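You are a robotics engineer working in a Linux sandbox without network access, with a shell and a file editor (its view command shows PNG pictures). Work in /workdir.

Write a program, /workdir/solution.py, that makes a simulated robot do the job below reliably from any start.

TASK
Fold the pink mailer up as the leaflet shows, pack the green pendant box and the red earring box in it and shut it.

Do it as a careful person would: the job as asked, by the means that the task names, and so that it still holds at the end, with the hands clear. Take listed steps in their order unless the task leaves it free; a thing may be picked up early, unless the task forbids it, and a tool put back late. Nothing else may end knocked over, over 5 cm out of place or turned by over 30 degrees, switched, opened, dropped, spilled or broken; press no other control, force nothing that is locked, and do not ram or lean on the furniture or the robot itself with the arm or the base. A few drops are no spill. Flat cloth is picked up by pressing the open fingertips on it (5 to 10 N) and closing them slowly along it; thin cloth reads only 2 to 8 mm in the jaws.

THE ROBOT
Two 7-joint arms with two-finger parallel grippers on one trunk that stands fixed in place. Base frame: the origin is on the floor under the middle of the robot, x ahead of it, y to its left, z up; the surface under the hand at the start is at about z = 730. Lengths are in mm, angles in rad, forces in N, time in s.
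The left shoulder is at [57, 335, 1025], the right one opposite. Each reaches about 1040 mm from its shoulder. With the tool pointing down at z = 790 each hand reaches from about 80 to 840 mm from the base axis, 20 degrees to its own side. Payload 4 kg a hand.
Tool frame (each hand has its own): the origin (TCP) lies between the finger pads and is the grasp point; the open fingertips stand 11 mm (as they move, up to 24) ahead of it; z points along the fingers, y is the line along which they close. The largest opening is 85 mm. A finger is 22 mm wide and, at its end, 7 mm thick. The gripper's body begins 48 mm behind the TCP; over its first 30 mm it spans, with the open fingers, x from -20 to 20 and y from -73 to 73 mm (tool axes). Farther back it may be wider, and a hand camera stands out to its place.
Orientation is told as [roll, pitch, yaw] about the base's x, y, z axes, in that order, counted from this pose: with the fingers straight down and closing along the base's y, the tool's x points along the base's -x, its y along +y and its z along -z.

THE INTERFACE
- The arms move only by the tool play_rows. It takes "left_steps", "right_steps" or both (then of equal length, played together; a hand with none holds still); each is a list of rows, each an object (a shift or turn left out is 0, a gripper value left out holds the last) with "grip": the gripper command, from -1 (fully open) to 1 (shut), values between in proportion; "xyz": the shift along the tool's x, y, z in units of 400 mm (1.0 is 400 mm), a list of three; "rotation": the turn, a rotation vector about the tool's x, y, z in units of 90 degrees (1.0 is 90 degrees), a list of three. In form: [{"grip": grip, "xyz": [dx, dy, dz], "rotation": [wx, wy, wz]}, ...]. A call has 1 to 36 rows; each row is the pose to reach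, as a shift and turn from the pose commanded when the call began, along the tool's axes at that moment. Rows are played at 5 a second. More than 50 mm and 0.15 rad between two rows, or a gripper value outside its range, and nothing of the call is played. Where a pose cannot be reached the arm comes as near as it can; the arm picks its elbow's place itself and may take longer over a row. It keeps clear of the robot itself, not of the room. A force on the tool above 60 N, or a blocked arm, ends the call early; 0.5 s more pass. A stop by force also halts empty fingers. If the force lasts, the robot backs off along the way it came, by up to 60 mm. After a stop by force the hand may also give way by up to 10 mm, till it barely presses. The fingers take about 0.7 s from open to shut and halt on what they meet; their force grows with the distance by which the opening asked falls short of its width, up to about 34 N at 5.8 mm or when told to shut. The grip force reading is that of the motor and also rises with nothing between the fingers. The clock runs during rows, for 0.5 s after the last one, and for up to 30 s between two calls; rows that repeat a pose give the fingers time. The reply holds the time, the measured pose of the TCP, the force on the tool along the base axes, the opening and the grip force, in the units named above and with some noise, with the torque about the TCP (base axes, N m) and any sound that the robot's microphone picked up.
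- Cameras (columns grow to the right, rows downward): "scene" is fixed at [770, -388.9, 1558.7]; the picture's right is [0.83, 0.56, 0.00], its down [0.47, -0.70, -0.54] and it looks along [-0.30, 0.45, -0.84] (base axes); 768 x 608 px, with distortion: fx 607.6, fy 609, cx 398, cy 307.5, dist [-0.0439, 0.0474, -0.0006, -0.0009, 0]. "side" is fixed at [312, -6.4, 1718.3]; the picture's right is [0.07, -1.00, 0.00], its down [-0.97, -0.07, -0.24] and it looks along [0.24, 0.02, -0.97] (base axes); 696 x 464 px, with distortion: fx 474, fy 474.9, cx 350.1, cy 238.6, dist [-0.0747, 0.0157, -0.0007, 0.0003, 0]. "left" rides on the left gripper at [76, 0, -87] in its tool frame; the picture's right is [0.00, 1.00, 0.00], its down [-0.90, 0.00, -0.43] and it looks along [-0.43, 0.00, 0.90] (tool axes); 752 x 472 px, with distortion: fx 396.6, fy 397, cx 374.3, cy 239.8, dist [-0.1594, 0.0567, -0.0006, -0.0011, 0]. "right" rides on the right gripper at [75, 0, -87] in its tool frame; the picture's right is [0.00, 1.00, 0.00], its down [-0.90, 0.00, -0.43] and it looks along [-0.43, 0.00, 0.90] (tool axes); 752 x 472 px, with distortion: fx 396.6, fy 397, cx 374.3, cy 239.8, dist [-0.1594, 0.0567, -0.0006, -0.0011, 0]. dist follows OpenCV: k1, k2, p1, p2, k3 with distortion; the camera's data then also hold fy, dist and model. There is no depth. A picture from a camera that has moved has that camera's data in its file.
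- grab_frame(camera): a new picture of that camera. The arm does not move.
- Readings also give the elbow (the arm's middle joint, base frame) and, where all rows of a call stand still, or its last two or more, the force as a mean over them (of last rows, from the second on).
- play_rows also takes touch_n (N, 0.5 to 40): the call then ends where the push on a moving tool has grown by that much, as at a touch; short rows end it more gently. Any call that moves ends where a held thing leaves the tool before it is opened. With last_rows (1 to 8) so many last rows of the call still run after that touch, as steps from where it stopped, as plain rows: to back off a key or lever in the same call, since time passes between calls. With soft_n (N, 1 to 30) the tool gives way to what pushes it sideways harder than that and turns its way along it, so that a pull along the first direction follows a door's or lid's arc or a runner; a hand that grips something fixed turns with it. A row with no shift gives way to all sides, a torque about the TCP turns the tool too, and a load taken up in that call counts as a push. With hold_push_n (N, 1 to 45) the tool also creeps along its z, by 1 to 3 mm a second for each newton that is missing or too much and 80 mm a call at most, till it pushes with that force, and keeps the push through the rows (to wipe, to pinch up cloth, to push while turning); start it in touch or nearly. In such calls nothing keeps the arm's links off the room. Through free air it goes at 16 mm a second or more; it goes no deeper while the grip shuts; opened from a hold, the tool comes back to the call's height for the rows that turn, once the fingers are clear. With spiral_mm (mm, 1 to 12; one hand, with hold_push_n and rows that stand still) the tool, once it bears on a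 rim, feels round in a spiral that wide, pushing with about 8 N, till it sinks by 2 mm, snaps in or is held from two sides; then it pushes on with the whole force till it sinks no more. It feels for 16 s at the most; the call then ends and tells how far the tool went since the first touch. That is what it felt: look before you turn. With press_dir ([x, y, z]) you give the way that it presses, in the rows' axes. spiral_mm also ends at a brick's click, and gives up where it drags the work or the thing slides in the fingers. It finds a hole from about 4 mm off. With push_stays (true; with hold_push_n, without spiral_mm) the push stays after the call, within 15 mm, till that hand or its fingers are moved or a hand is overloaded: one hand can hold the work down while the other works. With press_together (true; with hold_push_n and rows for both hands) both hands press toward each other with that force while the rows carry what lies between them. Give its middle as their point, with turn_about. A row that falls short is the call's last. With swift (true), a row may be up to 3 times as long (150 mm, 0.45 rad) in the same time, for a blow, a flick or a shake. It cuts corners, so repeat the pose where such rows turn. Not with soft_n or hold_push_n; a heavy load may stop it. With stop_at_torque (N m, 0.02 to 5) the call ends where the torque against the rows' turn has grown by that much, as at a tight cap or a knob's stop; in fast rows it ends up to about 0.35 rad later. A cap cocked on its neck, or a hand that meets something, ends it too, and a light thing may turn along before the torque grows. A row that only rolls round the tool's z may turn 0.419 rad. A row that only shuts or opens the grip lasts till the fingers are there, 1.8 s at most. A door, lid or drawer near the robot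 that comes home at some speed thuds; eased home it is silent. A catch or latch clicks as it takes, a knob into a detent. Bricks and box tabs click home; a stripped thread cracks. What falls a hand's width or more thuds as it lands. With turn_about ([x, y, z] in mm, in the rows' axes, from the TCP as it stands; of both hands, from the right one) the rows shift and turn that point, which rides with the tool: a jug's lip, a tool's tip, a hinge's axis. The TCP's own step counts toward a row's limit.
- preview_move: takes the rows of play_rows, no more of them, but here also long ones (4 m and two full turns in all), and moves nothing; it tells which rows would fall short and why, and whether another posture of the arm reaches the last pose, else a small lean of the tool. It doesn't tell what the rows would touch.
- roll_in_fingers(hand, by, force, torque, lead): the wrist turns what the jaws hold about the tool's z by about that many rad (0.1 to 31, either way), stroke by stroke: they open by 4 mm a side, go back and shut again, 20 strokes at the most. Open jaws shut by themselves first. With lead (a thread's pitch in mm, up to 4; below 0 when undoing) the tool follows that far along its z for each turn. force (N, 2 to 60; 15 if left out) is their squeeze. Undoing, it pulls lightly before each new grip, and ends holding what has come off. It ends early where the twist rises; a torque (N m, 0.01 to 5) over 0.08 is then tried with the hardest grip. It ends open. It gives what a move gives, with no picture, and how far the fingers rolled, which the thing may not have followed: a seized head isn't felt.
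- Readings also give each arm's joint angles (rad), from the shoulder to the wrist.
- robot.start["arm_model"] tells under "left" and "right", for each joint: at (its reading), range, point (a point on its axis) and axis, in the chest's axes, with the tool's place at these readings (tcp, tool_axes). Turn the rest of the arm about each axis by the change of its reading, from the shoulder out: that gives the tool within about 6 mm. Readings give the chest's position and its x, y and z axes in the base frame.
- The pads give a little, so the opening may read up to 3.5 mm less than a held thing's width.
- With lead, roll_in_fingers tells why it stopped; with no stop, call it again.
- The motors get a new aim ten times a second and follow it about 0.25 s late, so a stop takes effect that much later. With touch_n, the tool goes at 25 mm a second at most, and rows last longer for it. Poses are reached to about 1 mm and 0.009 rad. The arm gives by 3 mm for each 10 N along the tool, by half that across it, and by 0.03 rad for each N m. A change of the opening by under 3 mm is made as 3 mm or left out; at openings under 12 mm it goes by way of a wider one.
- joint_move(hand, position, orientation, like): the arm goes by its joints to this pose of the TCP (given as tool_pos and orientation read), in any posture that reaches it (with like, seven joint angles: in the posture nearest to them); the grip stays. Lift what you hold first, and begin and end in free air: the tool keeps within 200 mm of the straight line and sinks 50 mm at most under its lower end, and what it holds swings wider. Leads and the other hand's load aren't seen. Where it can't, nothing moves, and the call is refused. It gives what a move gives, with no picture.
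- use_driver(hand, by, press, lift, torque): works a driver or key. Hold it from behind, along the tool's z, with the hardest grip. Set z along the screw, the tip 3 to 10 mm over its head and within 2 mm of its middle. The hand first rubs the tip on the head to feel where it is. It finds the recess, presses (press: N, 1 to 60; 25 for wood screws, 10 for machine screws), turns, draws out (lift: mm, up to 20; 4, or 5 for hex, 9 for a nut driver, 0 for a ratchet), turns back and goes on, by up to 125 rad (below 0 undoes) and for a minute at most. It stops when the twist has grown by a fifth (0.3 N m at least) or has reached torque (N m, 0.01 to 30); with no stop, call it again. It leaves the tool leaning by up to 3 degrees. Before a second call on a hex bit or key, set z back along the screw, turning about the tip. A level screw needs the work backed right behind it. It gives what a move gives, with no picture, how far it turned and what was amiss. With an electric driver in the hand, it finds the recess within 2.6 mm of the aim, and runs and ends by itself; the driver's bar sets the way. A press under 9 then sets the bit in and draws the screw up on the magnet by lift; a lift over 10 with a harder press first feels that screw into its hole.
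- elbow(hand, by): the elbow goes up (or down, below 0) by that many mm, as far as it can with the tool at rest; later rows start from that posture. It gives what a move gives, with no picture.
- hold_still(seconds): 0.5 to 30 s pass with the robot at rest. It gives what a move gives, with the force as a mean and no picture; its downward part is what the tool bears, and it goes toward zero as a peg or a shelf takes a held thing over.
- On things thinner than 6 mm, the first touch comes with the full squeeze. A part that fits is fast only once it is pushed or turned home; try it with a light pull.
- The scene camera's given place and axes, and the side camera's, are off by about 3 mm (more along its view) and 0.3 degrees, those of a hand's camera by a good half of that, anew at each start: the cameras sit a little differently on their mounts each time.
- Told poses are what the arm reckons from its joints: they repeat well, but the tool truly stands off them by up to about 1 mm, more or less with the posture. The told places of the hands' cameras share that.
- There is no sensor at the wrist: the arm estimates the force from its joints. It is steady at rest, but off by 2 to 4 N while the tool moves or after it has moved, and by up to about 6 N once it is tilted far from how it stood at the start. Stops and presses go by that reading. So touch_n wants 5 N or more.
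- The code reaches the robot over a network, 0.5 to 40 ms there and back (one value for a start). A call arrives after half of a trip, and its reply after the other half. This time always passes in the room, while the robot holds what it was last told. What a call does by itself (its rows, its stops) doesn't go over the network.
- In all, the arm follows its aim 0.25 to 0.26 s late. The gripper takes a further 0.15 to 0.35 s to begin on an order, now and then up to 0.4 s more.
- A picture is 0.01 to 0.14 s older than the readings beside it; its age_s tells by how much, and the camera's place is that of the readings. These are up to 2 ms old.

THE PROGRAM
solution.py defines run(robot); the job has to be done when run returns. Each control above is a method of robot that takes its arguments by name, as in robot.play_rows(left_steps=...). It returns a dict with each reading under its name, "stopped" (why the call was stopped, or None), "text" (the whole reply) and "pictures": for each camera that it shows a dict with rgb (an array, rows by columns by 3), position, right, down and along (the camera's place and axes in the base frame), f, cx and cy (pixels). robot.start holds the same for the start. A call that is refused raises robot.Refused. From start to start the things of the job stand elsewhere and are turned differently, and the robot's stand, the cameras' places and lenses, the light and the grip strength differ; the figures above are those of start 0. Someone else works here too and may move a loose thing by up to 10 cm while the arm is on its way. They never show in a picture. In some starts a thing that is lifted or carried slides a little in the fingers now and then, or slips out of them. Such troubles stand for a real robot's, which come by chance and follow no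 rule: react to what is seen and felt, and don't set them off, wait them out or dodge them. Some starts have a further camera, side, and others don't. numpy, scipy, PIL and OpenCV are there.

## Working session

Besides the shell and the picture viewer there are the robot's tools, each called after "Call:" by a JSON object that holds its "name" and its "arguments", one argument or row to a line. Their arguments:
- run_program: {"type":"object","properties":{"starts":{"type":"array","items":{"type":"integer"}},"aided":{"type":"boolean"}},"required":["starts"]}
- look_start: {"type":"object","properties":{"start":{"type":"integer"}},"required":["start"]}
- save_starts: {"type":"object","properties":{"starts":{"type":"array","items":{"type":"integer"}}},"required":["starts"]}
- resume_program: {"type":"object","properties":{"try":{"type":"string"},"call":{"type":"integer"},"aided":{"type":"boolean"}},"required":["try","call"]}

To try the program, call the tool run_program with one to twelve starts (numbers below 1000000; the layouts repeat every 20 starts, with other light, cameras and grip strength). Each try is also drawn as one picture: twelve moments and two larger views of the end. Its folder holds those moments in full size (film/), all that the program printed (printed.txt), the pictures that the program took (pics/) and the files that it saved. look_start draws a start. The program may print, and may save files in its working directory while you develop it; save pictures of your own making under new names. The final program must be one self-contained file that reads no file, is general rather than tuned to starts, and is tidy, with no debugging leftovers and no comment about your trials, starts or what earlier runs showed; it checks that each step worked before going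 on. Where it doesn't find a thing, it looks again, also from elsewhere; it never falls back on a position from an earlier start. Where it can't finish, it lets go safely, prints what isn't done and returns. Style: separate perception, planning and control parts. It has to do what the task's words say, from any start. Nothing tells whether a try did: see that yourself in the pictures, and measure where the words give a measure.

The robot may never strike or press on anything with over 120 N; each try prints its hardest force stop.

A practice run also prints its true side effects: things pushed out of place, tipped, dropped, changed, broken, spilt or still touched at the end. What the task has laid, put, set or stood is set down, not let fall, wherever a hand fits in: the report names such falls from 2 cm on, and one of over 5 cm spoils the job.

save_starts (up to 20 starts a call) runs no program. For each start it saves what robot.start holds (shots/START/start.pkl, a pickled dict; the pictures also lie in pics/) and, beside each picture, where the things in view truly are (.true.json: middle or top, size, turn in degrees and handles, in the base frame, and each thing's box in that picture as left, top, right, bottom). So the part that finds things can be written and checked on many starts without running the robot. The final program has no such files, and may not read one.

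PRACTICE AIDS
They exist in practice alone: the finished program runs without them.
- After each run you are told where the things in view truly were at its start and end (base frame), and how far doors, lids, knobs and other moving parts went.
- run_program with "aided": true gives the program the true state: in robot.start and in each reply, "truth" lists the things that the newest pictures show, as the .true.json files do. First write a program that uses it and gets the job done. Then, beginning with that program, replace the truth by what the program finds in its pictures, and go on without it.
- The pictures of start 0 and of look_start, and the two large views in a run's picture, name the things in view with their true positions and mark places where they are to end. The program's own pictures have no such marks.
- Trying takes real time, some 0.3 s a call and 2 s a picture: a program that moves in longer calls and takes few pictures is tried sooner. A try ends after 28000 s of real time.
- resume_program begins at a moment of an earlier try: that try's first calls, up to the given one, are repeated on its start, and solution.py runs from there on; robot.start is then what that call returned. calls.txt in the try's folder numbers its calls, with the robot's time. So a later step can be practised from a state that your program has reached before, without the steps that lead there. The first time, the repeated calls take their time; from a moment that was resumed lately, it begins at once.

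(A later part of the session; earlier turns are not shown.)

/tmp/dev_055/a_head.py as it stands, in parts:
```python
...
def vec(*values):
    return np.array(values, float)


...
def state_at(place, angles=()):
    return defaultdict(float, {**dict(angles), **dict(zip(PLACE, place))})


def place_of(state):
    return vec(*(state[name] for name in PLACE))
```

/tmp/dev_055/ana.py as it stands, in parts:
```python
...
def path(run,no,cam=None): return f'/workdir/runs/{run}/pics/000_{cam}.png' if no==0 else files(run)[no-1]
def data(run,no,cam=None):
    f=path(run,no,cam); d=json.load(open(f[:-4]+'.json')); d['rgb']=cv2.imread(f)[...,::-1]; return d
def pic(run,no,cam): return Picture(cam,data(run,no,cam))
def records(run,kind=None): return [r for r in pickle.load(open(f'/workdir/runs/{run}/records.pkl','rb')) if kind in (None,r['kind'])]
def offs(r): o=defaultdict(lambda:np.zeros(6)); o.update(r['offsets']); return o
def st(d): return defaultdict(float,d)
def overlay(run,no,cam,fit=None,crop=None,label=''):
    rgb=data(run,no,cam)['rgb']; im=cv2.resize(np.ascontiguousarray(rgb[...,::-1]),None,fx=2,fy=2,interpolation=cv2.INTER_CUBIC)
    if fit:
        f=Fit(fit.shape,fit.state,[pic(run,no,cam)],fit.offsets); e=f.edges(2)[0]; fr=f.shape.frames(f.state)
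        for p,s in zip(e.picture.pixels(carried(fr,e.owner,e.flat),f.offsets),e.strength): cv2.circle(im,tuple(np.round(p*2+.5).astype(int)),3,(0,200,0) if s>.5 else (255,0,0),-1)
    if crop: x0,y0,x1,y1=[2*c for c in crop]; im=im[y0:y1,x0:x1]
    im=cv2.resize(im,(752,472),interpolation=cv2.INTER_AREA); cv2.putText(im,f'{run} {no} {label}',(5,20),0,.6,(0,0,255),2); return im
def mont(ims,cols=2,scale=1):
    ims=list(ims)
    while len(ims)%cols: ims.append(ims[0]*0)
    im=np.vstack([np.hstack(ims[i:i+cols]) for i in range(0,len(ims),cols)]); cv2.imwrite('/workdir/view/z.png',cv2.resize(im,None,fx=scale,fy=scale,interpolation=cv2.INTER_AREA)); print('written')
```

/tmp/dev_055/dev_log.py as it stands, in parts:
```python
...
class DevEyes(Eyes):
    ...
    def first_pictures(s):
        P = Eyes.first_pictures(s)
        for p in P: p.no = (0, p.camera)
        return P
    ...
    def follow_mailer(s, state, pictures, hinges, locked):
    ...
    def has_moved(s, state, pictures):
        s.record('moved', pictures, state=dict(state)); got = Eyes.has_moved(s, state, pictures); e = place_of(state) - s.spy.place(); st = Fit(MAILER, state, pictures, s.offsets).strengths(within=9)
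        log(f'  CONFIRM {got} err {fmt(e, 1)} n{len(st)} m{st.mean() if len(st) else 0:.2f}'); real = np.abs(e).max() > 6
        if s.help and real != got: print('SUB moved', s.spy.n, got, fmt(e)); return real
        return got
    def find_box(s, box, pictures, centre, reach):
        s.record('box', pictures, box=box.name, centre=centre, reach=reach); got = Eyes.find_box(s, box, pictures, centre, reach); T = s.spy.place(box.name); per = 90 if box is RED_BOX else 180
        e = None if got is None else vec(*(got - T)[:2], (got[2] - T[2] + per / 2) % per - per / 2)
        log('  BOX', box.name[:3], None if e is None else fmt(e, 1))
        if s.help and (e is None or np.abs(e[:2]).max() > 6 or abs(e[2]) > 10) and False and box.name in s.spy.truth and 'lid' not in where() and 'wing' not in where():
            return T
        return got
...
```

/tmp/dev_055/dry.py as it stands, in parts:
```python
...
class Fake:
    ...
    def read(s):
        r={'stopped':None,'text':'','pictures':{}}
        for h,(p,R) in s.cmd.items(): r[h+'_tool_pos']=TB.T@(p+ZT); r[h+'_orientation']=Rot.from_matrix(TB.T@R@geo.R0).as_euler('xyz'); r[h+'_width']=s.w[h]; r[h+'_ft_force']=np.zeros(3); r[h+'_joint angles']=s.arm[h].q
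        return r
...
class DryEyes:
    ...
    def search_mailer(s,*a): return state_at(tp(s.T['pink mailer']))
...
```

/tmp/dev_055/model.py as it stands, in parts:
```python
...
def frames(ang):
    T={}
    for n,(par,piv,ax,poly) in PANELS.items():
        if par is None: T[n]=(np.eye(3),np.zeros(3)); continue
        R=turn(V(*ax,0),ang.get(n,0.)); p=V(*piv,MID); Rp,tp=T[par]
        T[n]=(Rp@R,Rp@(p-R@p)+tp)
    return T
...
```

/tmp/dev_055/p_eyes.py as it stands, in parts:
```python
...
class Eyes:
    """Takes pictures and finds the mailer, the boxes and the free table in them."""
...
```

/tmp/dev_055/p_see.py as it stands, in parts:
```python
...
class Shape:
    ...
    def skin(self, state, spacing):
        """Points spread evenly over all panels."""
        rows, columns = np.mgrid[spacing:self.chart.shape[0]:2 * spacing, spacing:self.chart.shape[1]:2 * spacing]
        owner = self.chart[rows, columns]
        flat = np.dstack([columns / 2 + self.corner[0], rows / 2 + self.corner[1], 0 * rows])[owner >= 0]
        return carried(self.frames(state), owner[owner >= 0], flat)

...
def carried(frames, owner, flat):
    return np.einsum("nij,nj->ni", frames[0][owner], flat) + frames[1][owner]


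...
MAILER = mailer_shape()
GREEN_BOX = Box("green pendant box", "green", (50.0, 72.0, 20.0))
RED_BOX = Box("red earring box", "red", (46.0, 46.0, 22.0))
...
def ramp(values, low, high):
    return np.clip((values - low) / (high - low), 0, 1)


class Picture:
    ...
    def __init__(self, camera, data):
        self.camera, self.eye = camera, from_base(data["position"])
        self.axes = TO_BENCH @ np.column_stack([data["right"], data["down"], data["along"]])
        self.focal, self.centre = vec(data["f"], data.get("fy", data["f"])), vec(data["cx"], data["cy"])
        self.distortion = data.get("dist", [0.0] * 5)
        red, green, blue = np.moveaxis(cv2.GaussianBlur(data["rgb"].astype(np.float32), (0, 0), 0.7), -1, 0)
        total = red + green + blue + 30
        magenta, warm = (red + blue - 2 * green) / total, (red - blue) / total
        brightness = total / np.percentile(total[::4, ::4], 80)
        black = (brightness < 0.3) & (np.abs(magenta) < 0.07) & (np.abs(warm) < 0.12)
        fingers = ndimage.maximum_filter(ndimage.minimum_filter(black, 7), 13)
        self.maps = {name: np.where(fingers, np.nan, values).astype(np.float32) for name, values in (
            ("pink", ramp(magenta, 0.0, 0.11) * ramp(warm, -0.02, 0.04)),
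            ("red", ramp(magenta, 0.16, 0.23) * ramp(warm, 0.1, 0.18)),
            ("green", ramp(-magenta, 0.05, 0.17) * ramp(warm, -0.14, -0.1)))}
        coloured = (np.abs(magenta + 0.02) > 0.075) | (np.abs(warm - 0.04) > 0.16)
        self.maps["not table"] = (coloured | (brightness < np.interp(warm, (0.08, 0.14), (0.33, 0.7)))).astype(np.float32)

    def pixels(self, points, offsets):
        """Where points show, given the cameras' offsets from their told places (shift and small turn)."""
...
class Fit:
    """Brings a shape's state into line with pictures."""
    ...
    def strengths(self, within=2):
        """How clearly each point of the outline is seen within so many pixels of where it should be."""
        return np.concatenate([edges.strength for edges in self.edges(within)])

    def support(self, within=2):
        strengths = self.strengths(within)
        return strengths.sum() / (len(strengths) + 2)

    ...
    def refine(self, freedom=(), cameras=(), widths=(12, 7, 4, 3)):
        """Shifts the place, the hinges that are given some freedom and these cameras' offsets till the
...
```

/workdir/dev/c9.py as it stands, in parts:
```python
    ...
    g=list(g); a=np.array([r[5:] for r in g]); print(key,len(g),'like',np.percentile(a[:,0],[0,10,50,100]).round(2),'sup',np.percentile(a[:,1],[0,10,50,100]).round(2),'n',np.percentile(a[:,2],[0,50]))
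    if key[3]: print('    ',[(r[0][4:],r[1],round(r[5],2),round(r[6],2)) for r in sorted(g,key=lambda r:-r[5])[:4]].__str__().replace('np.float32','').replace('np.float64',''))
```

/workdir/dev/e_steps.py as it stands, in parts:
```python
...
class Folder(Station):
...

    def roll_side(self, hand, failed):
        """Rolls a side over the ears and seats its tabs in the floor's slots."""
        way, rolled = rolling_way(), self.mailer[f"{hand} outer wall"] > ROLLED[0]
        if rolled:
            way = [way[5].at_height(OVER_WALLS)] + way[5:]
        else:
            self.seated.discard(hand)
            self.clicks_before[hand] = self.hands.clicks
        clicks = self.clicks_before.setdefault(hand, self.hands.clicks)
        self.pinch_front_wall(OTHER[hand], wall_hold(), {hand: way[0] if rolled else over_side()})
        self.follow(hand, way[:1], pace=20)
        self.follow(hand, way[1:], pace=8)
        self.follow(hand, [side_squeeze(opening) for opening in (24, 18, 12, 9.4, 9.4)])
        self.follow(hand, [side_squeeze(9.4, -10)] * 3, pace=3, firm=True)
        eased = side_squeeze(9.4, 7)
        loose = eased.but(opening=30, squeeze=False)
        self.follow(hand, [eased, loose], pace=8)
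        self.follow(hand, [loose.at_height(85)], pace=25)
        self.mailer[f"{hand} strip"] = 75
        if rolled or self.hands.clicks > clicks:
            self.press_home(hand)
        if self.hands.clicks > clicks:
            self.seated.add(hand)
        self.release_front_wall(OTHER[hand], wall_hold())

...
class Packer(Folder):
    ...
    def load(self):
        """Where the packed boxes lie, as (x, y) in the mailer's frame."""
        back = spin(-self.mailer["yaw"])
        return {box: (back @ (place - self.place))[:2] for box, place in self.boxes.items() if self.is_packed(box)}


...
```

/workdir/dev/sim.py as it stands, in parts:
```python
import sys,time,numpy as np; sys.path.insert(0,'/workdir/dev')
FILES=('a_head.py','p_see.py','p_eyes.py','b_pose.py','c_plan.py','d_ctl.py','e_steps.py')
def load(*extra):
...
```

```bash
cd /workdir/runs; for r in 05[045]_start*; do echo -n "${r/_start/:}="; awk '/===== rolling the left/{f=1} /===== raising the right/{f=0} f' $r/log.txt | grep -c LOOK | tr '\n' '/'; awk '/===== rolling the right/{f=1} /===== packing the green/{f=0} f' $r/log.txt | grep -c LOOK | tr '\n' ' '; done; echo; for r in 055_start66 055_start70 055_start63; do echo "--- $r"; awk '/===== rolling the left/{f=1} /===== raising the right/{f=0} f' $r/log.txt | grep -v "BOX\|CONFIRM" | sed 's/|j[-0-9,]*\]/]/g; s/roll_side//' | cut -c1-130 | grep -v "unwind\|turn_to\|views\|release" | head -24; done
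```

```text
050:21=2/1 050:23=1/2 050:24=2/1 050:25=0/0 050:26=2/1 050:29=0/0 050:30=2/1 050:31=1/1 050:33=1/1 050:39=1/1 054:25=1/1 054:29=1/1 054:40=2/1 054:42=2/2 054:47=2/1 054:48=1/1 054:52=1/1 054:54=2/1 054:55=1/1 054:56=2/1 054:57=2/1 054:58=2/1 055:48=1/1 055:56=2/1 055:61=1/1 055:62=1/1 055:63=1/1 055:64=2/1 055:66=2/1 055:70=2/1 055:71=1/1 055:72=2/1 055:73=2/1 055:79=2/1 
--- 055_start66
===== rolling the left side into its slots
#214 t434 :1401/pinch_front_wall R[36,-53,34|1,-0,-1|w3] back=83 front=89
#217 t435 :1402 L[-163,-2,68|-1,4,0|w45] 
#218 t441 :1403 L[-71,-2,10|1,2,1|w33] back=82 LBE=91 LI=80 LO=90 LS=79
#219 t442 :1404 L[-80,-2,10|2,1,-0|w9] LBE=90 LI=110 LS=70
#220 t444 :1405 L[-80,-2,9|-6,-7,42|w9] LI=105 LS=76
#221 t446 :1408 L[-80,-2,7|1,0,0|w30] LI=102
#222 t448 :1409 L[-80,-1,86|0,0,-1|w30] lid=-0
  LOOK err -0.7,2.3,-0.4 sup 0.91 LO=88/90 LI=4/102 0.3s
#230 t465 :1401/pinch_front_wall R[35,-53,33|1,-1,1|w3] LS=77
#233 t466 :1402 L[-64,-2,100|1,-0,-1|w45] 
#234 t470 :1403 L[-71,-2,10|-0,1,-1|w32] 
#235 t471 :1404 L[-81,-3,10|2,0,-1|w9]  @p-32,416,0
#236 t473 :1405 L[-80,-3,9|-5,-8,42|w9] back=84 LI=99 LS=82 ['heard: click, click']
#237 t475 :1408 L[-81,-2,8|0,1,-1|w30] back=88 LI=97
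#238 t477 :1409 L[-80,-1,86|1,1,-1|w30] 
#239 t478 :1412 L[-76,-3,74|1,0,1|w0] 
#240 t480 :1415 L[-75,-2,67|-4,-4,29|w0] LI=86 LS=94
#241 t481 :1416 L[-75,-2,74|2,2,-1|w0] 
  LOOK err -0.2,1.4,-0.5 sup 0.96 LO=87/90 LI=92/86 0.4s
--- 055_start70
===== rolling the left side into its slots
#187 t390 :1401/pinch_front_wall R[34,-55,33|-0,-1,-2|w3] back=82 front=90
#190 t392 :1402 L[-162,-4,67|2,-1,2|w45] 
#191 t397 :1403 L[-70,-4,10|-1,0,7|w33] LBE=91 LI=84 LO=89 LS=75
#192 t399 :1404 L[-80,-4,9|3,-2,2|w9] LFE=90 LI=111 LS=69
#193 t401 :1405 L[-80,-4,9|-4,-10,47|w9] LI=109 LS=71
#194 t403 :1408 L[-80,-4,6|2,-2,2|w30] 
#195 t404 :1409 L[-80,-3,85|1,-2,-0|w30] 
  LOOK err 0.0,-1.9,-0.4 sup 0.96 LO=89/90 LI=113/109 0.4s
#203 t421 :1401/pinch_front_wall R[35,-55,33|-1,-1,-2|w3] 
#206 t422 :1402 L[-63,-4,99|2,-0,3|w45] 
#207 t425 :1403 L[-69,-4,9|2,-1,2|w33] LI=88
#208 t426 :1404 L[-80,-5,9|0,-1,-0|w9] LI=111 LS=69
#209 t428 :1405 L[-80,-5,7|-5,-8,39|w9] LI=103 LS=78
#210 t430 :1408 L[-79,-4,7|1,-1,0|w30] 
#211 t432 :1409 L[-80,-4,84|0,-1,1|w30] 
#212 t433 :1412 L[-75,-5,73|0,-2,1|w0] 
#213 t434 :1415 L[-74,-4,68|-5,-8,34|w0] back=83 LI=93 LS=87 ['heard: click, click']
#214 t435 :1416 L[-75,-4,73|-0,-2,2|w0] back=88
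#215 t438 :1415 L[-74,-4,67|-6,-7,42|w0] LI=86 LS=94
#216 t439 :1416 L[-75,-4,73|-1,-1,1|w0] 
  LOOK err -0.7,-2.4,-0.4 sup 0.96 LO=88/90 LI=93/86 0.4s
--- 055_start63
===== rolling the left side into its slots
#195 t402 :1401/pinch_front_wall R[36,-54,34|1,0,2|w3] front=90
#198 t403 :1402 L[-162,-3,69|-1,-0,0|w45] back=82
#199 t409 :1403 L[-69,-3,13|-1,1,-1|w32] LBE=93 LI=76 LO=90 LS=81 STOP stopped in row 25 (left hand): the held thing left the tool
#200 t409 :1403 L[-70,-4,12|-1,2,3|w32]  @p-70,413,0
#201 t411 :1404 L[-80,-4,11|0,1,3|w9] LBE=90 LFE=90 LI=110 LS=71
#202 t413 :1405 L[-80,-3,4|-4,-4,30|w9] back=86 LI=100 LS=81 ['heard: click, click']
#203 t415 :1408 L[-80,-2,7|-0,0,0|w30] back=88
#204 t416 :1409 L[-79,-4,86|-1,-0,1|w30] 
#205 t418 :1412 L[-75,-4,75|-1,0,1|w0] 
#206 t420 :1415 L[-73,-3,65|-2,-2,27|w0] LI=86 LS=94
#207 t421 :1416 L[-74,-4,74|1,0,0|w0] 
  LOOK err -0.6,-0.7,-0.1 sup 0.97 LO=88/90 LI=94/86 0.4s
```

```bash
cd /workdir/runs; for r in 04[79]_start* 05[045]_start*; do [ -f $r/log.txt ] && grep "LOOK err" $r/log.txt | awk -v r=${r/_start/:} '{s=$5; t+=s; n++; if(m==""||s<m)m=s} END{if(n)printf "%s %.2f/%.2f  ",r,m,t/n}'; done | fold -w 180; echo; cat /workdir/dev/ana.py
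```

```text
047:0 0.80/0.93  047:10 0.84/0.94  047:11 0.98/0.99  047:18 0.81/0.93  047:4 0.97/0.97  047:8 0.91/0.95  049:0 0.84/0.94  049:18 0.84/0.95  049:2 0.82/0.90  049:7 0.86/0.95  049:8 
0.83/0.93  050:21 0.84/0.95  050:23 0.84/0.93  050:24 0.72/0.88  050:25 0.86/0.91  050:26 0.85/0.96  050:29 0.86/0.91  050:30 0.85/0.94  050:31 0.87/0.96  050:33 0.87/0.96  050:39 
0.82/0.95  054:25 0.83/0.92  054:29 0.87/0.95  054:40 0.84/0.95  054:42 0.89/0.95  054:47 0.84/0.94  054:48 0.84/0.95  054:52 0.87/0.95  054:54 0.85/0.95  054:55 0.83/0.95  054:56 
0.66/0.79  054:57 0.84/0.94  054:58 0.88/0.96  055:48 0.86/0.95  055:56 0.65/0.79  055:61 0.87/0.95  055:62 0.79/0.92  055:63 0.84/0.94  055:64 0.86/0.95  055:66 0.84/0.94  055:70 
0.83/0.95  055:71 0.85/0.95  055:72 0.74/0.85  055:73 0.89/0.96  055:79 0.87/0.96  
import sys,glob,json,pickle,time,cv2,numpy as np
G={}; exec(compile(''.join(open(f'/workdir/dev/{f}.py').read() for f in ('a_head','p_see','p_eyes','b_pose','c_plan')),'see','exec'),G); globals().update(G)
import functools
@functools.lru_cache(None)
def files(run): return sorted((f for f in glob.glob(f'/workdir/runs/{run}/pics/*.png') if '/000_' not in f),key=lambda f:int(f.split('/')[-1].split('_')[0]))
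def path(run,no,cam=None): return f'/workdir/runs/{run}/pics/000_{cam}.png' if no==0 else files(run)[no-1]
def data(run,no,cam=None):
    f=path(run,no,cam); d=json.load(open(f[:-4]+'.json')); d['rgb']=cv2.imread(f)[...,::-1]; return d
def pic(run,no,cam): return Picture(cam,data(run,no,cam))
def records(run,kind=None): return [r for r in pickle.load(open(f'/workdir/runs/{run}/records.pkl','rb')) if kind in (None,r['kind'])]
def offs(r): o=defaultdict(lambda:np.zeros(6)); o.update(r['offsets']); return o
def st(d): return defaultdict(float,d)
def overlay(run,no,cam,fit=None,crop=None,label=''):
    rgb=data(run,no,cam)['rgb']; im=cv2.resize(np.ascontiguousarray(rgb[...,::-1]),None,fx=2,fy=2,interpolation=cv2.INTER_CUBIC)
    if fit:
        f=Fit(fit.shape,fit.state,[pic(run,no,cam)],fit.offsets); e=f.edges(2)[0]; fr=f.shape.frames(f.state)
        for p,s in zip(e.picture.pixels(carried(fr,e.owner,e.flat),f.offsets),e.strength): cv2.circle(im,tuple(np.round(p*2+.5).astype(int)),3,(0,200,0) if s>.5 else (255,0,0),-1)
    if crop: x0,y0,x1,y1=[2*c for c in crop]; im=im[y0:y1,x0:x1]
    im=cv2.resize(im,(752,472),interpolation=cv2.INTER_AREA); cv2.putText(im,f'{run} {no} {label}',(5,20),0,.6,(0,0,255),2); return im
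def mont(ims,cols=2,scale=1):
    ims=list(ims)
    while len(ims)%cols: ims.append(ims[0]*0)
    im=np.vstack([np.hstack(ims[i:i+cols]) for i in range(0,len(ims),cols)]); cv2.imwrite('/workdir/view/z.png',cv2.resize(im,None,fx=scale,fy=scale,interpolation=cv2.INTER_AREA)); print('written')
```

```bash
cd /workdir/dev; cat > /tmp/o.py <<'E'
import sys; sys.path.insert(0,'/workdir/dev')
from ana import *
ims=[]
for run,key in (('055_start56','fold_ears'),('055_start72','roll_side')):
    R=records(run,'follow'); best=None
    for r in R:
        P=[pic(run,*p) for p in r['pics']]; f=Fit(MAILER,st(r['truth']),P,offs(r)).refine(); s=f.support()
        if best is None or s<best[0]: best=(s,r,f)
    s,r,f=best
    for p in r['pics']:
        g=Fit(MAILER,f.state,[pic(run,*p)],f.offsets); ims.append(overlay(run,*p,f,label=f'{g.support():.2f}'))
        rgb=data(run,*p)['rgb'].astype(float); m=np.median(rgb.reshape(-1,3),0); print(run,p,m)
mont(ims,2,.8)
E
python3 /tmp/o.py
```

```text
055_start56 (29, 'left') [125. 103.  92.]
055_start56 (30, 'right') [139. 104. 105.]
055_start72 (99, 'left') [150. 139. 120.]
055_start72 (100, 'right') [162. 146. 129.]
written
```

View /workdir/view/z.png

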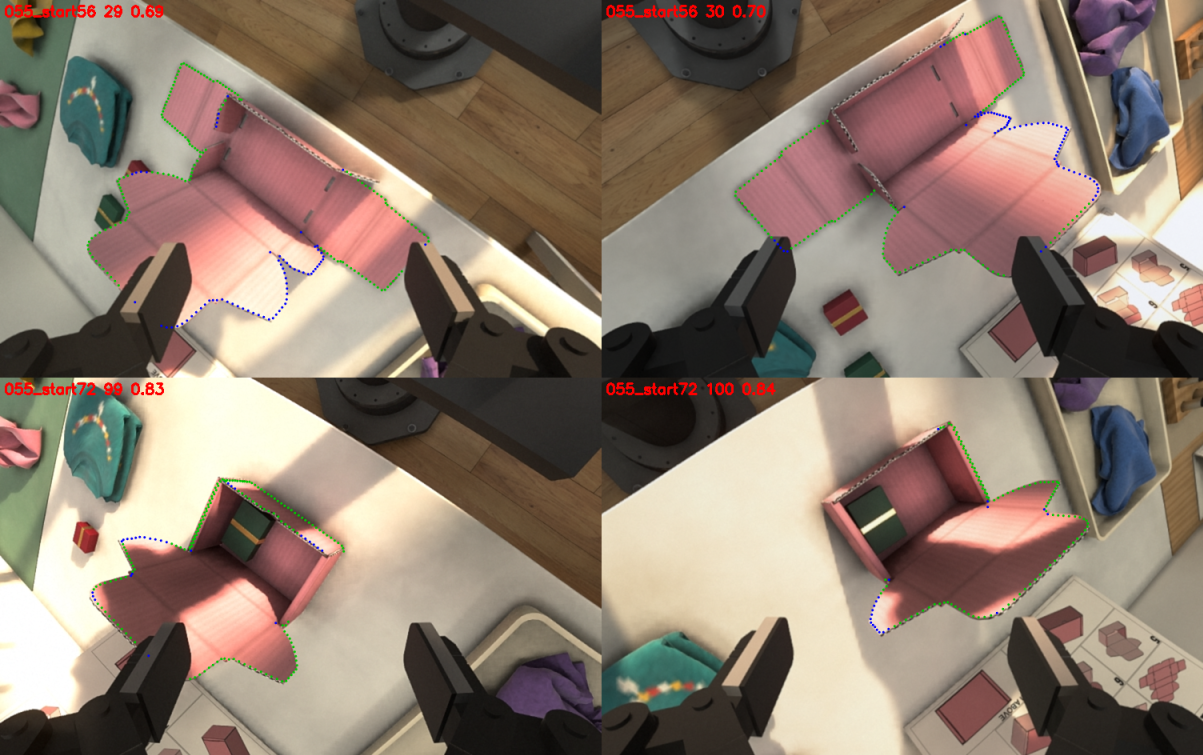

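Call:
{"name": "save_starts", "arguments": {
  "starts": [1000,1001,1002,1003,1004,1005,1006,1007,1008,1009,1010,1011,1012,1013,1014,1015,1016,1017,1018,1019]
}}

```text
shots/1000: start.pkl, pics/000_scene.true.json, pics/000_right.true.json, pics/000_left.true.json, pics/000_side.true.json
shots/1001: start.pkl, pics/000_scene.true.json, pics/000_right.true.json, pics/000_left.true.json, pics/000_side.true.json
shots/1002: start.pkl, pics/000_scene.true.json, pics/000_right.true.json, pics/000_left.true.json, pics/000_side.true.json
shots/1003: start.pkl, pics/000_scene.true.json, pics/000_right.true.json, pics/000_left.true.json, pics/000_side.true.json
shots/1004: start.pkl, pics/000_scene.true.json, pics/000_right.true.json, pics/000_left.true.json, pics/000_side.true.json
shots/1005: start.pkl, pics/000_scene.true.json, pics/000_right.true.json, pics/000_left.true.json, pics/000_side.true.json
shots/1006: start.pkl, pics/000_scene.true.json, pics/000_right.true.json, pics/000_left.true.json, pics/000_side.true.json
shots/1007: start.pkl, pics/000_scene.true.json, pics/000_right.true.json, pics/000_left.true.json, pics/000_side.true.json
shots/1008: start.pkl, pics/000_scene.true.json, pics/000_right.true.json, pics/000_left.true.json, pics/000_side.true.json
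shots/1009: start.pkl, pics/000_scene.true.json, pics/000_right.true.json, pics/000_left.true.json, pics/000_side.true.json
shots/1010: start.pkl, pics/000_scene.true.json, pics/000_right.true.json, pics/000_left.true.json, pics/000_side.true.json
shots/1011: start.pkl, pics/000_scene.true.json, pics/000_right.true.json, pics/000_left.true.json, pics/000_side.true.json
shots/1012: start.pkl, pics/000_scene.true.json, pics/000_right.true.json, pics/000_left.true.json, pics/000_side.true.json
shots/1013: start.pkl, pics/000_scene.true.json, pics/000_right.true.json, pics/000_left.true.json, pics/000_side.true.json
shots/1014: start.pkl, pics/000_scene.true.json, pics/000_right.true.json, pics/000_left.true.json, pics/000_side.true.json
shots/1015: start.pkl, pics/000_scene.true.json, pics/000_right.true.json, pics/000_left.true.json, pics/000_side.true.json
shots/1016: start.pkl, pics/000_scene.true.json, pics/000_right.true.json, pics/000_left.true.json, pics/000_side.true.json
shots/1017: start.pkl, pics/000_scene.true.json, pics/000_right.true.json, pics/000_left.true.json, pics/000_side.true.json
shots/1018: start.pkl, pics/000_scene.true.json, pics/000_right.true.json, pics/000_left.true.json, pics/000_side.true.json
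shots/1019: start.pkl, pics/000_scene.true.json, pics/000_right.true.json, pics/000_left.true.json, pics/000_side.true.json
```

```bash
ls /workdir/shots | tr '\n' ' '
```

```text
0 1 10 1000 1001 1002 1003 1004 1005 1006 1007 1008 1009 1010 1011 1012 1013 1014 1015 1016 1017 1018 1019 11 12 13 14 15 16 17 18 19 2 3 4 5 6 7 8 9 
```

Call:
{"name": "save_starts", "arguments": {
  "starts": [1020,1021,1022,1023,1024,1025,1026,1027,1028,1029,1030,1031,1032,1033,1034,1035,1036,1037,1038,1039]
}}

```text
shots/1020: start.pkl, pics/000_scene.true.json, pics/000_right.true.json, pics/000_left.true.json, pics/000_side.true.json
shots/1021: start.pkl, pics/000_scene.true.json, pics/000_right.true.json, pics/000_left.true.json, pics/000_side.true.json
shots/1022: start.pkl, pics/000_scene.true.json, pics/000_right.true.json, pics/000_left.true.json, pics/000_side.true.json
shots/1023: start.pkl, pics/000_scene.true.json, pics/000_right.true.json, pics/000_left.true.json, pics/000_side.true.json
shots/1024: start.pkl, pics/000_scene.true.json, pics/000_right.true.json, pics/000_left.true.json, pics/000_side.true.json
shots/1025: start.pkl, pics/000_scene.true.json, pics/000_right.true.json, pics/000_left.true.json, pics/000_side.true.json
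shots/1026: start.pkl, pics/000_scene.true.json, pics/000_right.true.json, pics/000_left.true.json, pics/000_side.true.json
shots/1027: start.pkl, pics/000_scene.true.json, pics/000_right.true.json, pics/000_left.true.json, pics/000_side.true.json
shots/1028: start.pkl, pics/000_scene.true.json, pics/000_right.true.json, pics/000_left.true.json, pics/000_side.true.json
shots/1029: start.pkl, pics/000_scene.true.json, pics/000_right.true.json, pics/000_left.true.json, pics/000_side.true.json
shots/1030: start.pkl, pics/000_scene.true.json, pics/000_right.true.json, pics/000_left.true.json, pics/000_side.true.json
shots/1031: start.pkl, pics/000_scene.true.json, pics/000_right.true.json, pics/000_left.true.json, pics/000_side.true.json
shots/1032: start.pkl, pics/000_scene.true.json, pics/000_right.true.json, pics/000_left.true.json, pics/000_side.true.json
shots/1033: start.pkl, pics/000_scene.true.json, pics/000_right.true.json, pics/000_left.true.json, pics/000_side.true.json
shots/1034: start.pkl, pics/000_scene.true.json, pics/000_right.true.json, pics/000_left.true.json, pics/000_side.true.json
shots/1035: start.pkl, pics/000_scene.true.json, pics/000_right.true.json, pics/000_left.true.json, pics/000_side.true.json
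shots/1036: start.pkl, pics/000_scene.true.json, pics/000_right.true.json, pics/000_left.true.json, pics/000_side.true.json
shots/1037: start.pkl, pics/000_scene.true.json, pics/000_right.true.json, pics/000_left.true.json, pics/000_side.true.json
shots/1038: start.pkl, pics/000_scene.true.json, pics/000_right.true.json, pics/000_left.true.json, pics/000_side.true.json
shots/1039: start.pkl, pics/000_scene.true.json, pics/000_right.true.json, pics/000_left.true.json, pics/000_side.true.json
```

Call:
{"name": "save_starts", "arguments": {
  "starts": [1040,1041,1042,1043,1044,1045,1046,1047,1048,1049,1050,1051,1052,1053,1054,1055,1056,1057,1058,1059]
}}

```text
shots/1040: start.pkl, pics/000_scene.true.json, pics/000_right.true.json, pics/000_left.true.json, pics/000_side.true.json
shots/1041: start.pkl, pics/000_scene.true.json, pics/000_right.true.json, pics/000_left.true.json, pics/000_side.true.json
shots/1042: start.pkl, pics/000_scene.true.json, pics/000_right.true.json, pics/000_left.true.json, pics/000_side.true.json
shots/1043: start.pkl, pics/000_scene.true.json, pics/000_right.true.json, pics/000_left.true.json, pics/000_side.true.json
shots/1044: start.pkl, pics/000_scene.true.json, pics/000_right.true.json, pics/000_left.true.json, pics/000_side.true.json
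shots/1045: start.pkl, pics/000_scene.true.json, pics/000_right.true.json, pics/000_left.true.json, pics/000_side.true.json
shots/1046: start.pkl, pics/000_scene.true.json, pics/000_right.true.json, pics/000_left.true.json, pics/000_side.true.json
shots/1047: start.pkl, pics/000_scene.true.json, pics/000_right.true.json, pics/000_left.true.json, pics/000_side.true.json
shots/1048: start.pkl, pics/000_scene.true.json, pics/000_right.true.json, pics/000_left.true.json, pics/000_side.true.json
shots/1049: start.pkl, pics/000_scene.true.json, pics/000_right.true.json, pics/000_left.true.json, pics/000_side.true.json
shots/1050: start.pkl, pics/000_scene.true.json, pics/000_right.true.json, pics/000_left.true.json, pics/000_side.true.json
shots/1051: start.pkl, pics/000_scene.true.json, pics/000_right.true.json, pics/000_left.true.json, pics/000_side.true.json
shots/1052: start.pkl, pics/000_scene.true.json, pics/000_right.true.json, pics/000_left.true.json, pics/000_side.true.json
shots/1053: start.pkl, pics/000_scene.true.json, pics/000_right.true.json, pics/000_left.true.json, pics/000_side.true.json
shots/1054: start.pkl, pics/000_scene.true.json, pics/000_right.true.json, pics/000_left.true.json, pics/000_side.true.json
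shots/1055: start.pkl, pics/000_scene.true.json, pics/000_right.true.json, pics/000_left.true.json, pics/000_side.true.json
shots/1056: start.pkl, pics/000_scene.true.json, pics/000_right.true.json, pics/000_left.true.json, pics/000_side.true.json
shots/1057: start.pkl, pics/000_scene.true.json, pics/000_right.true.json, pics/000_left.true.json, pics/000_side.true.json
shots/1058: start.pkl, pics/000_scene.true.json, pics/000_right.true.json, pics/000_left.true.json, pics/000_side.true.json
shots/1059: start.pkl, pics/000_scene.true.json, pics/000_right.true.json, pics/000_left.true.json, pics/000_side.true.json
```

Call:
{"name": "save_starts", "arguments": {
  "starts": [1060,1061,1062,1063,1064,1065,1066,1067,1068,1069,1070,1071,1072,1073,1074,1075,1076,1077,1078,1079]
}}

```text
shots/1060: start.pkl, pics/000_scene.true.json, pics/000_right.true.json, pics/000_left.true.json, pics/000_side.true.json
shots/1061: start.pkl, pics/000_scene.true.json, pics/000_right.true.json, pics/000_left.true.json, pics/000_side.true.json
shots/1062: start.pkl, pics/000_scene.true.json, pics/000_right.true.json, pics/000_left.true.json, pics/000_side.true.json
shots/1063: start.pkl, pics/000_scene.true.json, pics/000_right.true.json, pics/000_left.true.json, pics/000_side.true.json
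shots/1064: start.pkl, pics/000_scene.true.json, pics/000_right.true.json, pics/000_left.true.json, pics/000_side.true.json
shots/1065: start.pkl, pics/000_scene.true.json, pics/000_right.true.json, pics/000_left.true.json, pics/000_side.true.json
shots/1066: start.pkl, pics/000_scene.true.json, pics/000_right.true.json, pics/000_left.true.json, pics/000_side.true.json
shots/1067: start.pkl, pics/000_scene.true.json, pics/000_right.true.json, pics/000_left.true.json, pics/000_side.true.json
shots/1068: start.pkl, pics/000_scene.true.json, pics/000_right.true.json, pics/000_left.true.json, pics/000_side.true.json
shots/1069: start.pkl, pics/000_scene.true.json, pics/000_right.true.json, pics/000_left.true.json, pics/000_side.true.json
shots/1070: start.pkl, pics/000_scene.true.json, pics/000_right.true.json, pics/000_left.true.json, pics/000_side.true.json
shots/1071: start.pkl, pics/000_scene.true.json, pics/000_right.true.json, pics/000_left.true.json, pics/000_side.true.json
shots/1072: start.pkl, pics/000_scene.true.json, pics/000_right.true.json, pics/000_left.true.json, pics/000_side.true.json
shots/1073: start.pkl, pics/000_scene.true.json, pics/000_right.true.json, pics/000_left.true.json, pics/000_side.true.json
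shots/1074: start.pkl, pics/000_scene.true.json, pics/000_right.true.json, pics/000_left.true.json, pics/000_side.true.json
shots/1075: start.pkl, pics/000_scene.true.json, pics/000_right.true.json, pics/000_left.true.json, pics/000_side.true.json
shots/1076: start.pkl, pics/000_scene.true.json, pics/000_right.true.json, pics/000_left.true.json, pics/000_side.true.json
shots/1077: start.pkl, pics/000_scene.true.json, pics/000_right.true.json, pics/000_left.true.json, pics/000_side.true.json
shots/1078: start.pkl, pics/000_scene.true.json, pics/000_right.true.json, pics/000_left.true.json, pics/000_side.true.json
shots/1079: start.pkl, pics/000_scene.true.json, pics/000_right.true.json, pics/000_left.true.json, pics/000_side.true.json
```

Call:
{"name": "save_starts", "arguments": {
  "starts": [1080,1081,1082,1083,1084,1085,1086,1087,1088,1089,1090,1091,1092,1093,1094,1095,1096,1097,1098,1099]
}}

```text
shots/1080: start.pkl, pics/000_scene.true.json, pics/000_right.true.json, pics/000_left.true.json, pics/000_side.true.json
shots/1081: start.pkl, pics/000_scene.true.json, pics/000_right.true.json, pics/000_left.true.json, pics/000_side.true.json
shots/1082: start.pkl, pics/000_scene.true.json, pics/000_right.true.json, pics/000_left.true.json, pics/000_side.true.json
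shots/1083: start.pkl, pics/000_scene.true.json, pics/000_right.true.json, pics/000_left.true.json, pics/000_side.true.json
shots/1084: start.pkl, pics/000_scene.true.json, pics/000_right.true.json, pics/000_left.true.json, pics/000_side.true.json
shots/1085: start.pkl, pics/000_scene.true.json, pics/000_right.true.json, pics/000_left.true.json, pics/000_side.true.json
shots/1086: start.pkl, pics/000_scene.true.json, pics/000_right.true.json, pics/000_left.true.json, pics/000_side.true.json
shots/1087: start.pkl, pics/000_scene.true.json, pics/000_right.true.json, pics/000_left.true.json, pics/000_side.true.json
shots/1088: start.pkl, pics/000_scene.true.json, pics/000_right.true.json, pics/000_left.true.json, pics/000_side.true.json
shots/1089: start.pkl, pics/000_scene.true.json, pics/000_right.true.json, pics/000_left.true.json, pics/000_side.true.json
shots/1090: start.pkl, pics/000_scene.true.json, pics/000_right.true.json, pics/000_left.true.json, pics/000_side.true.json
shots/1091: start.pkl, pics/000_scene.true.json, pics/000_right.true.json, pics/000_left.true.json, pics/000_side.true.json
shots/1092: start.pkl, pics/000_scene.true.json, pics/000_right.true.json, pics/000_left.true.json, pics/000_side.true.json
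shots/1093: start.pkl, pics/000_scene.true.json, pics/000_right.true.json, pics/000_left.true.json, pics/000_side.true.json
shots/1094: start.pkl, pics/000_scene.true.json, pics/000_right.true.json, pics/000_left.true.json, pics/000_side.true.json
shots/1095: start.pkl, pics/000_scene.true.json, pics/000_right.true.json, pics/000_left.true.json, pics/000_side.true.json
shots/1096: start.pkl, pics/000_scene.true.json, pics/000_right.true.json, pics/000_left.true.json, pics/000_side.true.json
shots/1097: start.pkl, pics/000_scene.true.json, pics/000_right.true.json, pics/000_left.true.json, pics/000_side.true.json
shots/1098: start.pkl, pics/000_scene.true.json, pics/000_right.true.json, pics/000_left.true.json, pics/000_side.true.json
shots/1099: start.pkl, pics/000_scene.true.json, pics/000_right.true.json, pics/000_left.true.json, pics/000_side.true.json
```

```bash
cd /workdir/dev; cat > light.py <<'E'
import sys; sys.path.insert(0,'/workdir/dev')
from ana import *
from multiprocessing import Pool
def truth(i):
    T={}
    for f in glob.glob(f'/workdir/shots/{i}/pics/*.true.json'):
        d=json.load(open(f)); d=d.get('things',d) if isinstance(d,dict) else d
        for t in d: T[t['name']]=t
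    return {n:vec(-t['centre'][1],t['centre'][0],(t['yaw']+270)%360-180) for n,t in T.items() if n in('pink mailer',GREEN_BOX.name,RED_BOX.name)}
class R:
    def __init__(s,i): s.start=pickle.load(open(f'/workdir/shots/{i}/start.pkl','rb'))
def one(i):
    cv2.setNumThreads(1); r=R(i); e=Eyes(r); P=e.first_pictures(); T=truth(i); S=state_at(T['pink mailer']); out=dict(i=i,cams=len(P))
    g=e.search_mailer(state_at(vec(-40,520,0)),P,380,180); d=place_of(g)-T['pink mailer']; out['guess']=round(float(np.abs(d).max()))
    sup={}; weak={}
    for p in P:
        f=Fit(MAILER,S,[p],e.offsets); n=len(f.strengths())
        if n<40: continue
        sup[p.camera[:2]]=round(float(f.refine().support()),2)
        v=p.read('pink',p.pixels(MAILER.skin(f.state,12)[None],e.offsets))[0]; weak[p.camera[:2]]=round(float(np.nanmean(v<.6)),2)
    out.update(sup=sup,weak=weak)
    for b in (GREEN_BOX,RED_BOX):
        got=e.find_box(b,P,vec(50,560,0),380); out[b.name[0]]=None if got is None else round(float(np.abs(got-T[b.name])[:2].max()))
    return out
if __name__=='__main__':
    ids=list(range(20))+list(range(1000,1100))
    with Pool(6) as p: O=p.map(one,ids)
    pickle.dump(O,open('/tmp/light.pkl','wb'))
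    for o in O:
        h=[v for k,v in o['sup'].items() if k in('le','ri')]
        if o['guess']>12 or min(h or [1])<.8 or o['g'] is None or o['r'] is None or o['g']>12 or o['r']>12: print(*[f'{k}={v}' for k,v in o.items()])
    print('cams',np.bincount([o['cams'] for o in O]))
E
nproc; time python3 light.py | tr -d "'" | cut -c1-190
```

```text
2
i=4 cams=4 guess=4 sup={sc: 0.98, le: 0.93, si: 0.99} weak={sc: 0.01, le: 0.0, si: 0.0} g=7 r=None
i=1025 cams=4 guess=4 sup={sc: 0.96, le: 0.98, si: 0.99} weak={sc: 0.01, le: 0.0, si: 0.0} g=1 r=None
i=1051 cams=4 guess=8 sup={sc: 0.96, ri: 0.98, le: 0.74, si: 0.99} weak={sc: 0.02, ri: 0.0, le: 0.0, si: 0.01} g=2 r=1
i=1065 cams=4 guess=3 sup={sc: 0.99, ri: 0.79, le: 0.99, si: 0.99} weak={sc: 0.0, ri: 0.0, le: 0.01, si: 0.01} g=2 r=0
cams [  0   0   0   0 120]
real	0m25.788s
user	0m49.607s
sys	0m0.852s
```

```bash
cd /workdir/dev; cat > /tmp/l2.py <<'E'
import sys; sys.path.insert(0,'/workdir/dev')
from light import *
O=pickle.load(open('/tmp/light.pkl','rb'))
O.sort(key=lambda o:-max(o['weak'].values()))
for o in O[:6]: print(o['i'],o['weak'],o['sup'])
sc=[]
for o in O:
    r=R(o['i']); best=0
    for c in ('left','right'):
        a=r.start['pictures'][c]['rgb']; best=max(best,(a.min(2)>235).mean())
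    sc.append((round(best,2),o['i']))
sc.sort(reverse=True); print(sc[:14])
ims=[]
for _,i in sc[:9]:
    r=R(i); c=max(('left','right'),key=lambda c:(r.start['pictures'][c]['rgb'].min(2)>235).mean())
    im=np.ascontiguousarray(r.start['pictures'][c]['rgb'][...,::-1]); cv2.putText(im,str(i),(5,40),0,1.2,(255,0,0),3); ims.append(im)
mont(ims,3,.5)
E
python3 /tmp/l2.py | tr -d "'" | sed 's/np.float64//g'
```

```text
1073 {sc: 0.01, ri: 0.0, le: 0.0, si: 0.48} {sc: 0.99, ri: 0.98, le: 0.99, si: 0.92}
19 {sc: 0.37, le: 0.05, si: 0.28} {sc: 0.69, le: 0.96, si: 0.76}
1043 {sc: 0.31, ri: 0.01, le: 0.18, si: 0.0} {sc: 0.97, ri: 0.97, le: 0.95, si: 0.96}
1049 {sc: 0.0, ri: 0.01, le: 0.0, si: 0.23} {sc: 0.99, ri: 0.9, le: 0.99, si: 0.78}
6 {sc: 0.15, ri: 0.0, le: 0.0, si: 0.0} {sc: 0.69, ri: 0.91, le: 0.93, si: 0.97}
1006 {sc: 0.09, ri: 0.0, le: 0.0, si: 0.0} {sc: 0.83, ri: 0.98, le: 0.99, si: 0.99}
[((0.29), 1090), ((0.24), 1072), ((0.21), 1061), ((0.2), 12), ((0.18), 1043), ((0.18), 1014), ((0.18), 1006), ((0.16), 1003), ((0.16), 16), ((0.14), 1031), ((0.13), 1085), ((0.12), 1052), ((0.12), 1040), ((0.11), 1007)]
written
```

View /workdir/view/z.png

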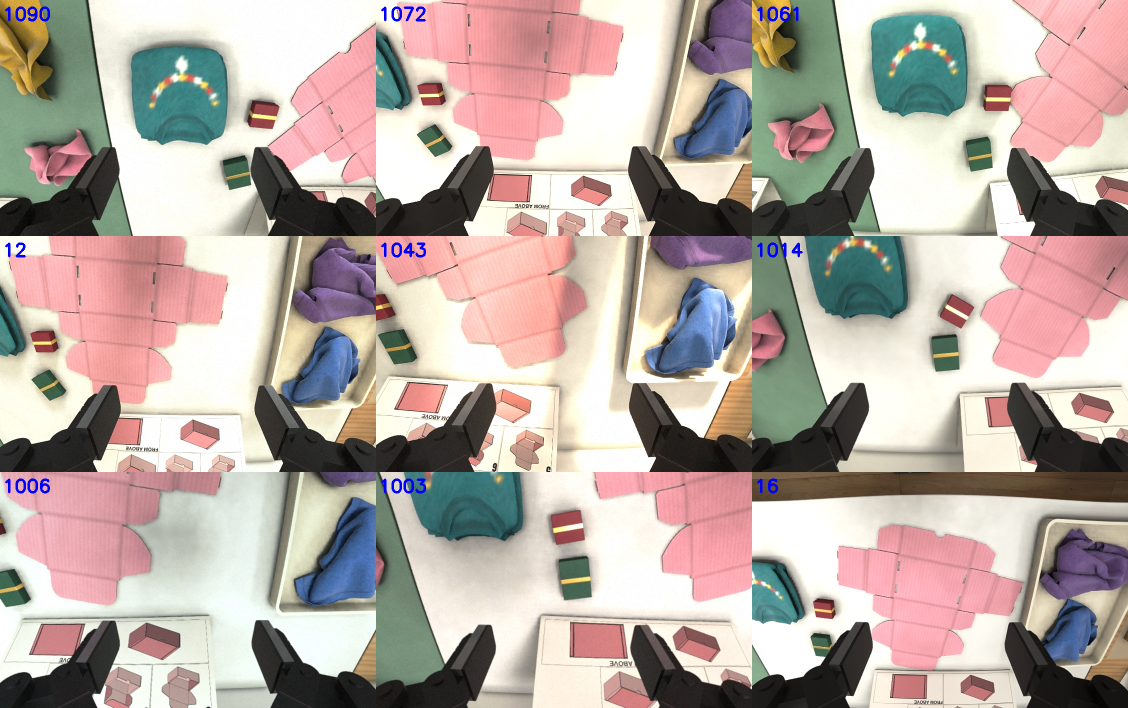

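```bash
cd /workdir/dev; cat > /tmp/l3.py <<'E'
import sys; sys.path.insert(0,'/workdir/dev')
from ana import *
C=[];Tb=[]
for run in ('055_start56','055_start72','050_start24','055_start62'):
    for r in records(run,'follow')[::2]:
        P=[pic(run,*p) for p in r['pics']]; f=Fit(MAILER,st(r['truth']),P,offs(r)).refine(); fr=MAILER.frames(f.state)
        for p,no in zip(P,r['pics']):
            rgb=cv2.GaussianBlur(data(run,*no)['rgb'].astype(np.float32),(0,0),.7); m=np.zeros(rgb.shape[:2],np.uint8)
            for k,(n,pan) in enumerate(MAILER.panels.items()):
                o=np.array([(x,y,0) for x,y in pan[3]],float); px=p.pixels(carried(fr,np.full(len(o),k),o),f.offsets); cv2.fillPoly(m,[np.round(px).astype(np.int32)],1)
            ins=cv2.erode(m,np.ones((9,9)))>0; out=(cv2.dilate(m,np.ones((21,21)))>0)&~(cv2.dilate(m,np.ones((9,9)))>0)
            C.append(rgb[ins&(rgb[...,0]>235)][::5]); Tb.append(rgb[out&(rgb[...,0]>235)])
C=np.vstack(C);Tb=np.vstack(Tb); pickle.dump((C,Tb),open('/tmp/px.pkl','wb'))
for name,X in(('card',C),('table',Tb)):
    mag=(X[:,0]+X[:,2]-2*X[:,1])/(X.sum(1)+30); print(name,len(X))
    for lo,hi in((150,180),(180,200),(200,215),(215,225),(225,235),(235,242),(242,248),(248,256)):
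        k=(X[:,1]>=lo)&(X[:,1]<hi)
        if k.sum()>20: print('  G',lo,hi,k.sum(),'R,B',np.median(X[k],0)[[0,2]].round(),'mag',np.percentile(mag[k],[2,10,50,90,98]).round(3))
E
python3 /tmp/l3.py
```

```text
card 146467
  G 150 180 84202 R,B [250. 156.] mag [0.079 0.099 0.133 0.15  0.16 ]
  G 180 200 22845 R,B [254. 170.] mag [0.034 0.044 0.065 0.093 0.103]
  G 200 215 11537 R,B [254. 185.] mag [0.015 0.021 0.033 0.045 0.051]
  G 215 225 6142 R,B [254. 198.] mag [0.003 0.008 0.016 0.025 0.029]
  G 225 235 4528 R,B [254. 208.] mag [-0.01  -0.005  0.004  0.012  0.017]
  G 235 242 2211 R,B [255. 216.] mag [-0.034 -0.015 -0.009  0.002  0.007]
  G 242 248 971 R,B [255. 227.] mag [-0.057 -0.02  -0.012 -0.006 -0.004]
  G 248 256 524 R,B [255. 235.] mag [-0.106 -0.035 -0.014 -0.005 -0.   ]
table 143714
  G 150 180 37 R,B [248. 128.] mag [0.108 0.111 0.125 0.134 0.137]
  G 180 200 510 R,B [238. 164.] mag [0.005 0.008 0.016 0.026 0.05 ]
  G 200 215 4919 R,B [239. 177.] mag [-0.018 -0.014 -0.004  0.009  0.015]
  G 215 225 11589 R,B [240. 190.] mag [-0.027 -0.023 -0.017 -0.006  0.004]
  G 225 235 20146 R,B [245. 202.] mag [-0.038 -0.026 -0.019 -0.011 -0.007]
  G 235 242 25730 R,B [244. 214.] mag [-0.042 -0.034 -0.018 -0.011 -0.009]
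  G 242 248 21595 R,B [250. 219.] mag [-0.044 -0.039 -0.025 -0.01  -0.008]
  G 248 256 59114 R,B [255. 235.] mag [-0.045 -0.041 -0.025 -0.003  0.   ]
```

```bash
cd /workdir/dev; cp p_see.py /tmp/p_see_old.py; cat > ev.py <<'E'
"""re-evaluates the recorded looks with the present perception: ev.py out.pkl runs..."""
import sys; sys.path.insert(0,'/workdir/dev')
from ana import *
from multiprocessing import Pool
class Rb: start={'pictures':{}}
def one(run):
    cv2.setNumThreads(1); out=[]
    for r in records(run):
        if r['kind'] not in('follow','moved'): continue
        P=[pic(run,*p) for p in r['pics']]; e=Eyes(Rb); e.offsets=offs(r); T=st(r['truth'])
        if r['kind']=='moved': out.append((run,r['n'],'moved',e.has_moved(st(r['state']),P),np.abs(place_of(st(r['state']))-place_of(T)).max())); continue
        g=e.follow_mailer(st(r['state']),P,r['hinges'],r['locked'])
        if g is None: out.append((run,r['n'],'none')); continue
        out.append((run,r['n'],'follow',place_of(g)-place_of(T),Fit(MAILER,g,P,e.offsets).support(),{h:g[h]-T[h] for h in r['hinges']}))
    return out
if __name__=='__main__':
    with Pool(2) as p: O=sum(p.map(one,sys.argv[2:],1),[])
    pickle.dump(O,open(sys.argv[1],'wb'))
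E
cat > evs.py <<'E'
import sys,pickle,numpy as np
for f in sys.argv[1:]:
    O=pickle.load(open(f,'rb')); F=[o for o in O if o[2]=='follow']; E=np.array([o[3] for o in F]); H=np.array([abs(v) for o in F for h,v in o[5].items() if 'inner' not in h])
    print(f,len(F),'none',sum(o[2]=='none' for o in O),'moved',[(o[0][-7:],o[1],round(o[4])) for o in O if o[2]=='moved' and o[3]],'rms',np.sqrt((E**2).mean(0)).round(2),'max',np.abs(E).max(0).round(1),'hinge mean %.2f >6: %d >10: %d'%(H.mean(),(H>6).sum(),(H>10).sum()))
    print('  ',' '.join(f'{r[-2:]}:{min(o[4] for o in F if o[0]==r):.2f}' for r in dict.fromkeys(o[0] for o in F)))
E
RUNS="055_start56 055_start72 050_start24 055_start62 055_start48 055_start61 055_start63 055_start64 055_start70 055_start79 054_start25 054_start52"
time python3 ev.py /tmp/ev0.pkl $RUNS
python3 - <<'E'
def sub(f,a,b):
    s=open(f).read(); assert s.count(a)==1,(f,a,s.count(a)); open(f,'w').write(s.replace(a,b))
sub('p_see.py','''        self.maps = {name''','''        overexposed = ramp(red, 250, 254) * ramp(red - green, 12, 26) * ramp(magenta, -0.01, 0.02)
        self.maps = {name''')
sub('p_see.py','''("pink", ramp(magenta, 0.0, 0.11) * ramp(warm, -0.02, 0.04)),''','''("pink", np.maximum(ramp(magenta, 0.0, 0.11) * ramp(warm, -0.02, 0.04), overexposed)),''')
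E
python3 ev.py /tmp/ev1.pkl $RUNS; python3 evs.py /tmp/ev0.pkl /tmp/ev1.pkl
```

```text
/tmp/ev0.pkl 200 none 0 moved [] rms [0.96 1.46 0.36] max [2.6 3.2 1.4] hinge mean 1.78 >6: 10 >10: 2
   56:0.65 72:0.74 24:0.72 62:0.79 48:0.86 61:0.87 63:0.84 64:0.86 70:0.83 79:0.87 25:0.83 52:0.87
/tmp/ev1.pkl 200 none 0 moved [] rms [0.95 1.46 0.35] max [2.7 3.2 1.5] hinge mean 1.78 >6: 10 >10: 2
   56:0.68 72:0.77 24:0.74 62:0.79 48:0.86 61:0.87 63:0.84 64:0.87 70:0.83 79:0.87 25:0.83 52:0.87
real	0m50.145s
user	1m35.133s
sys	0m0.980s
```

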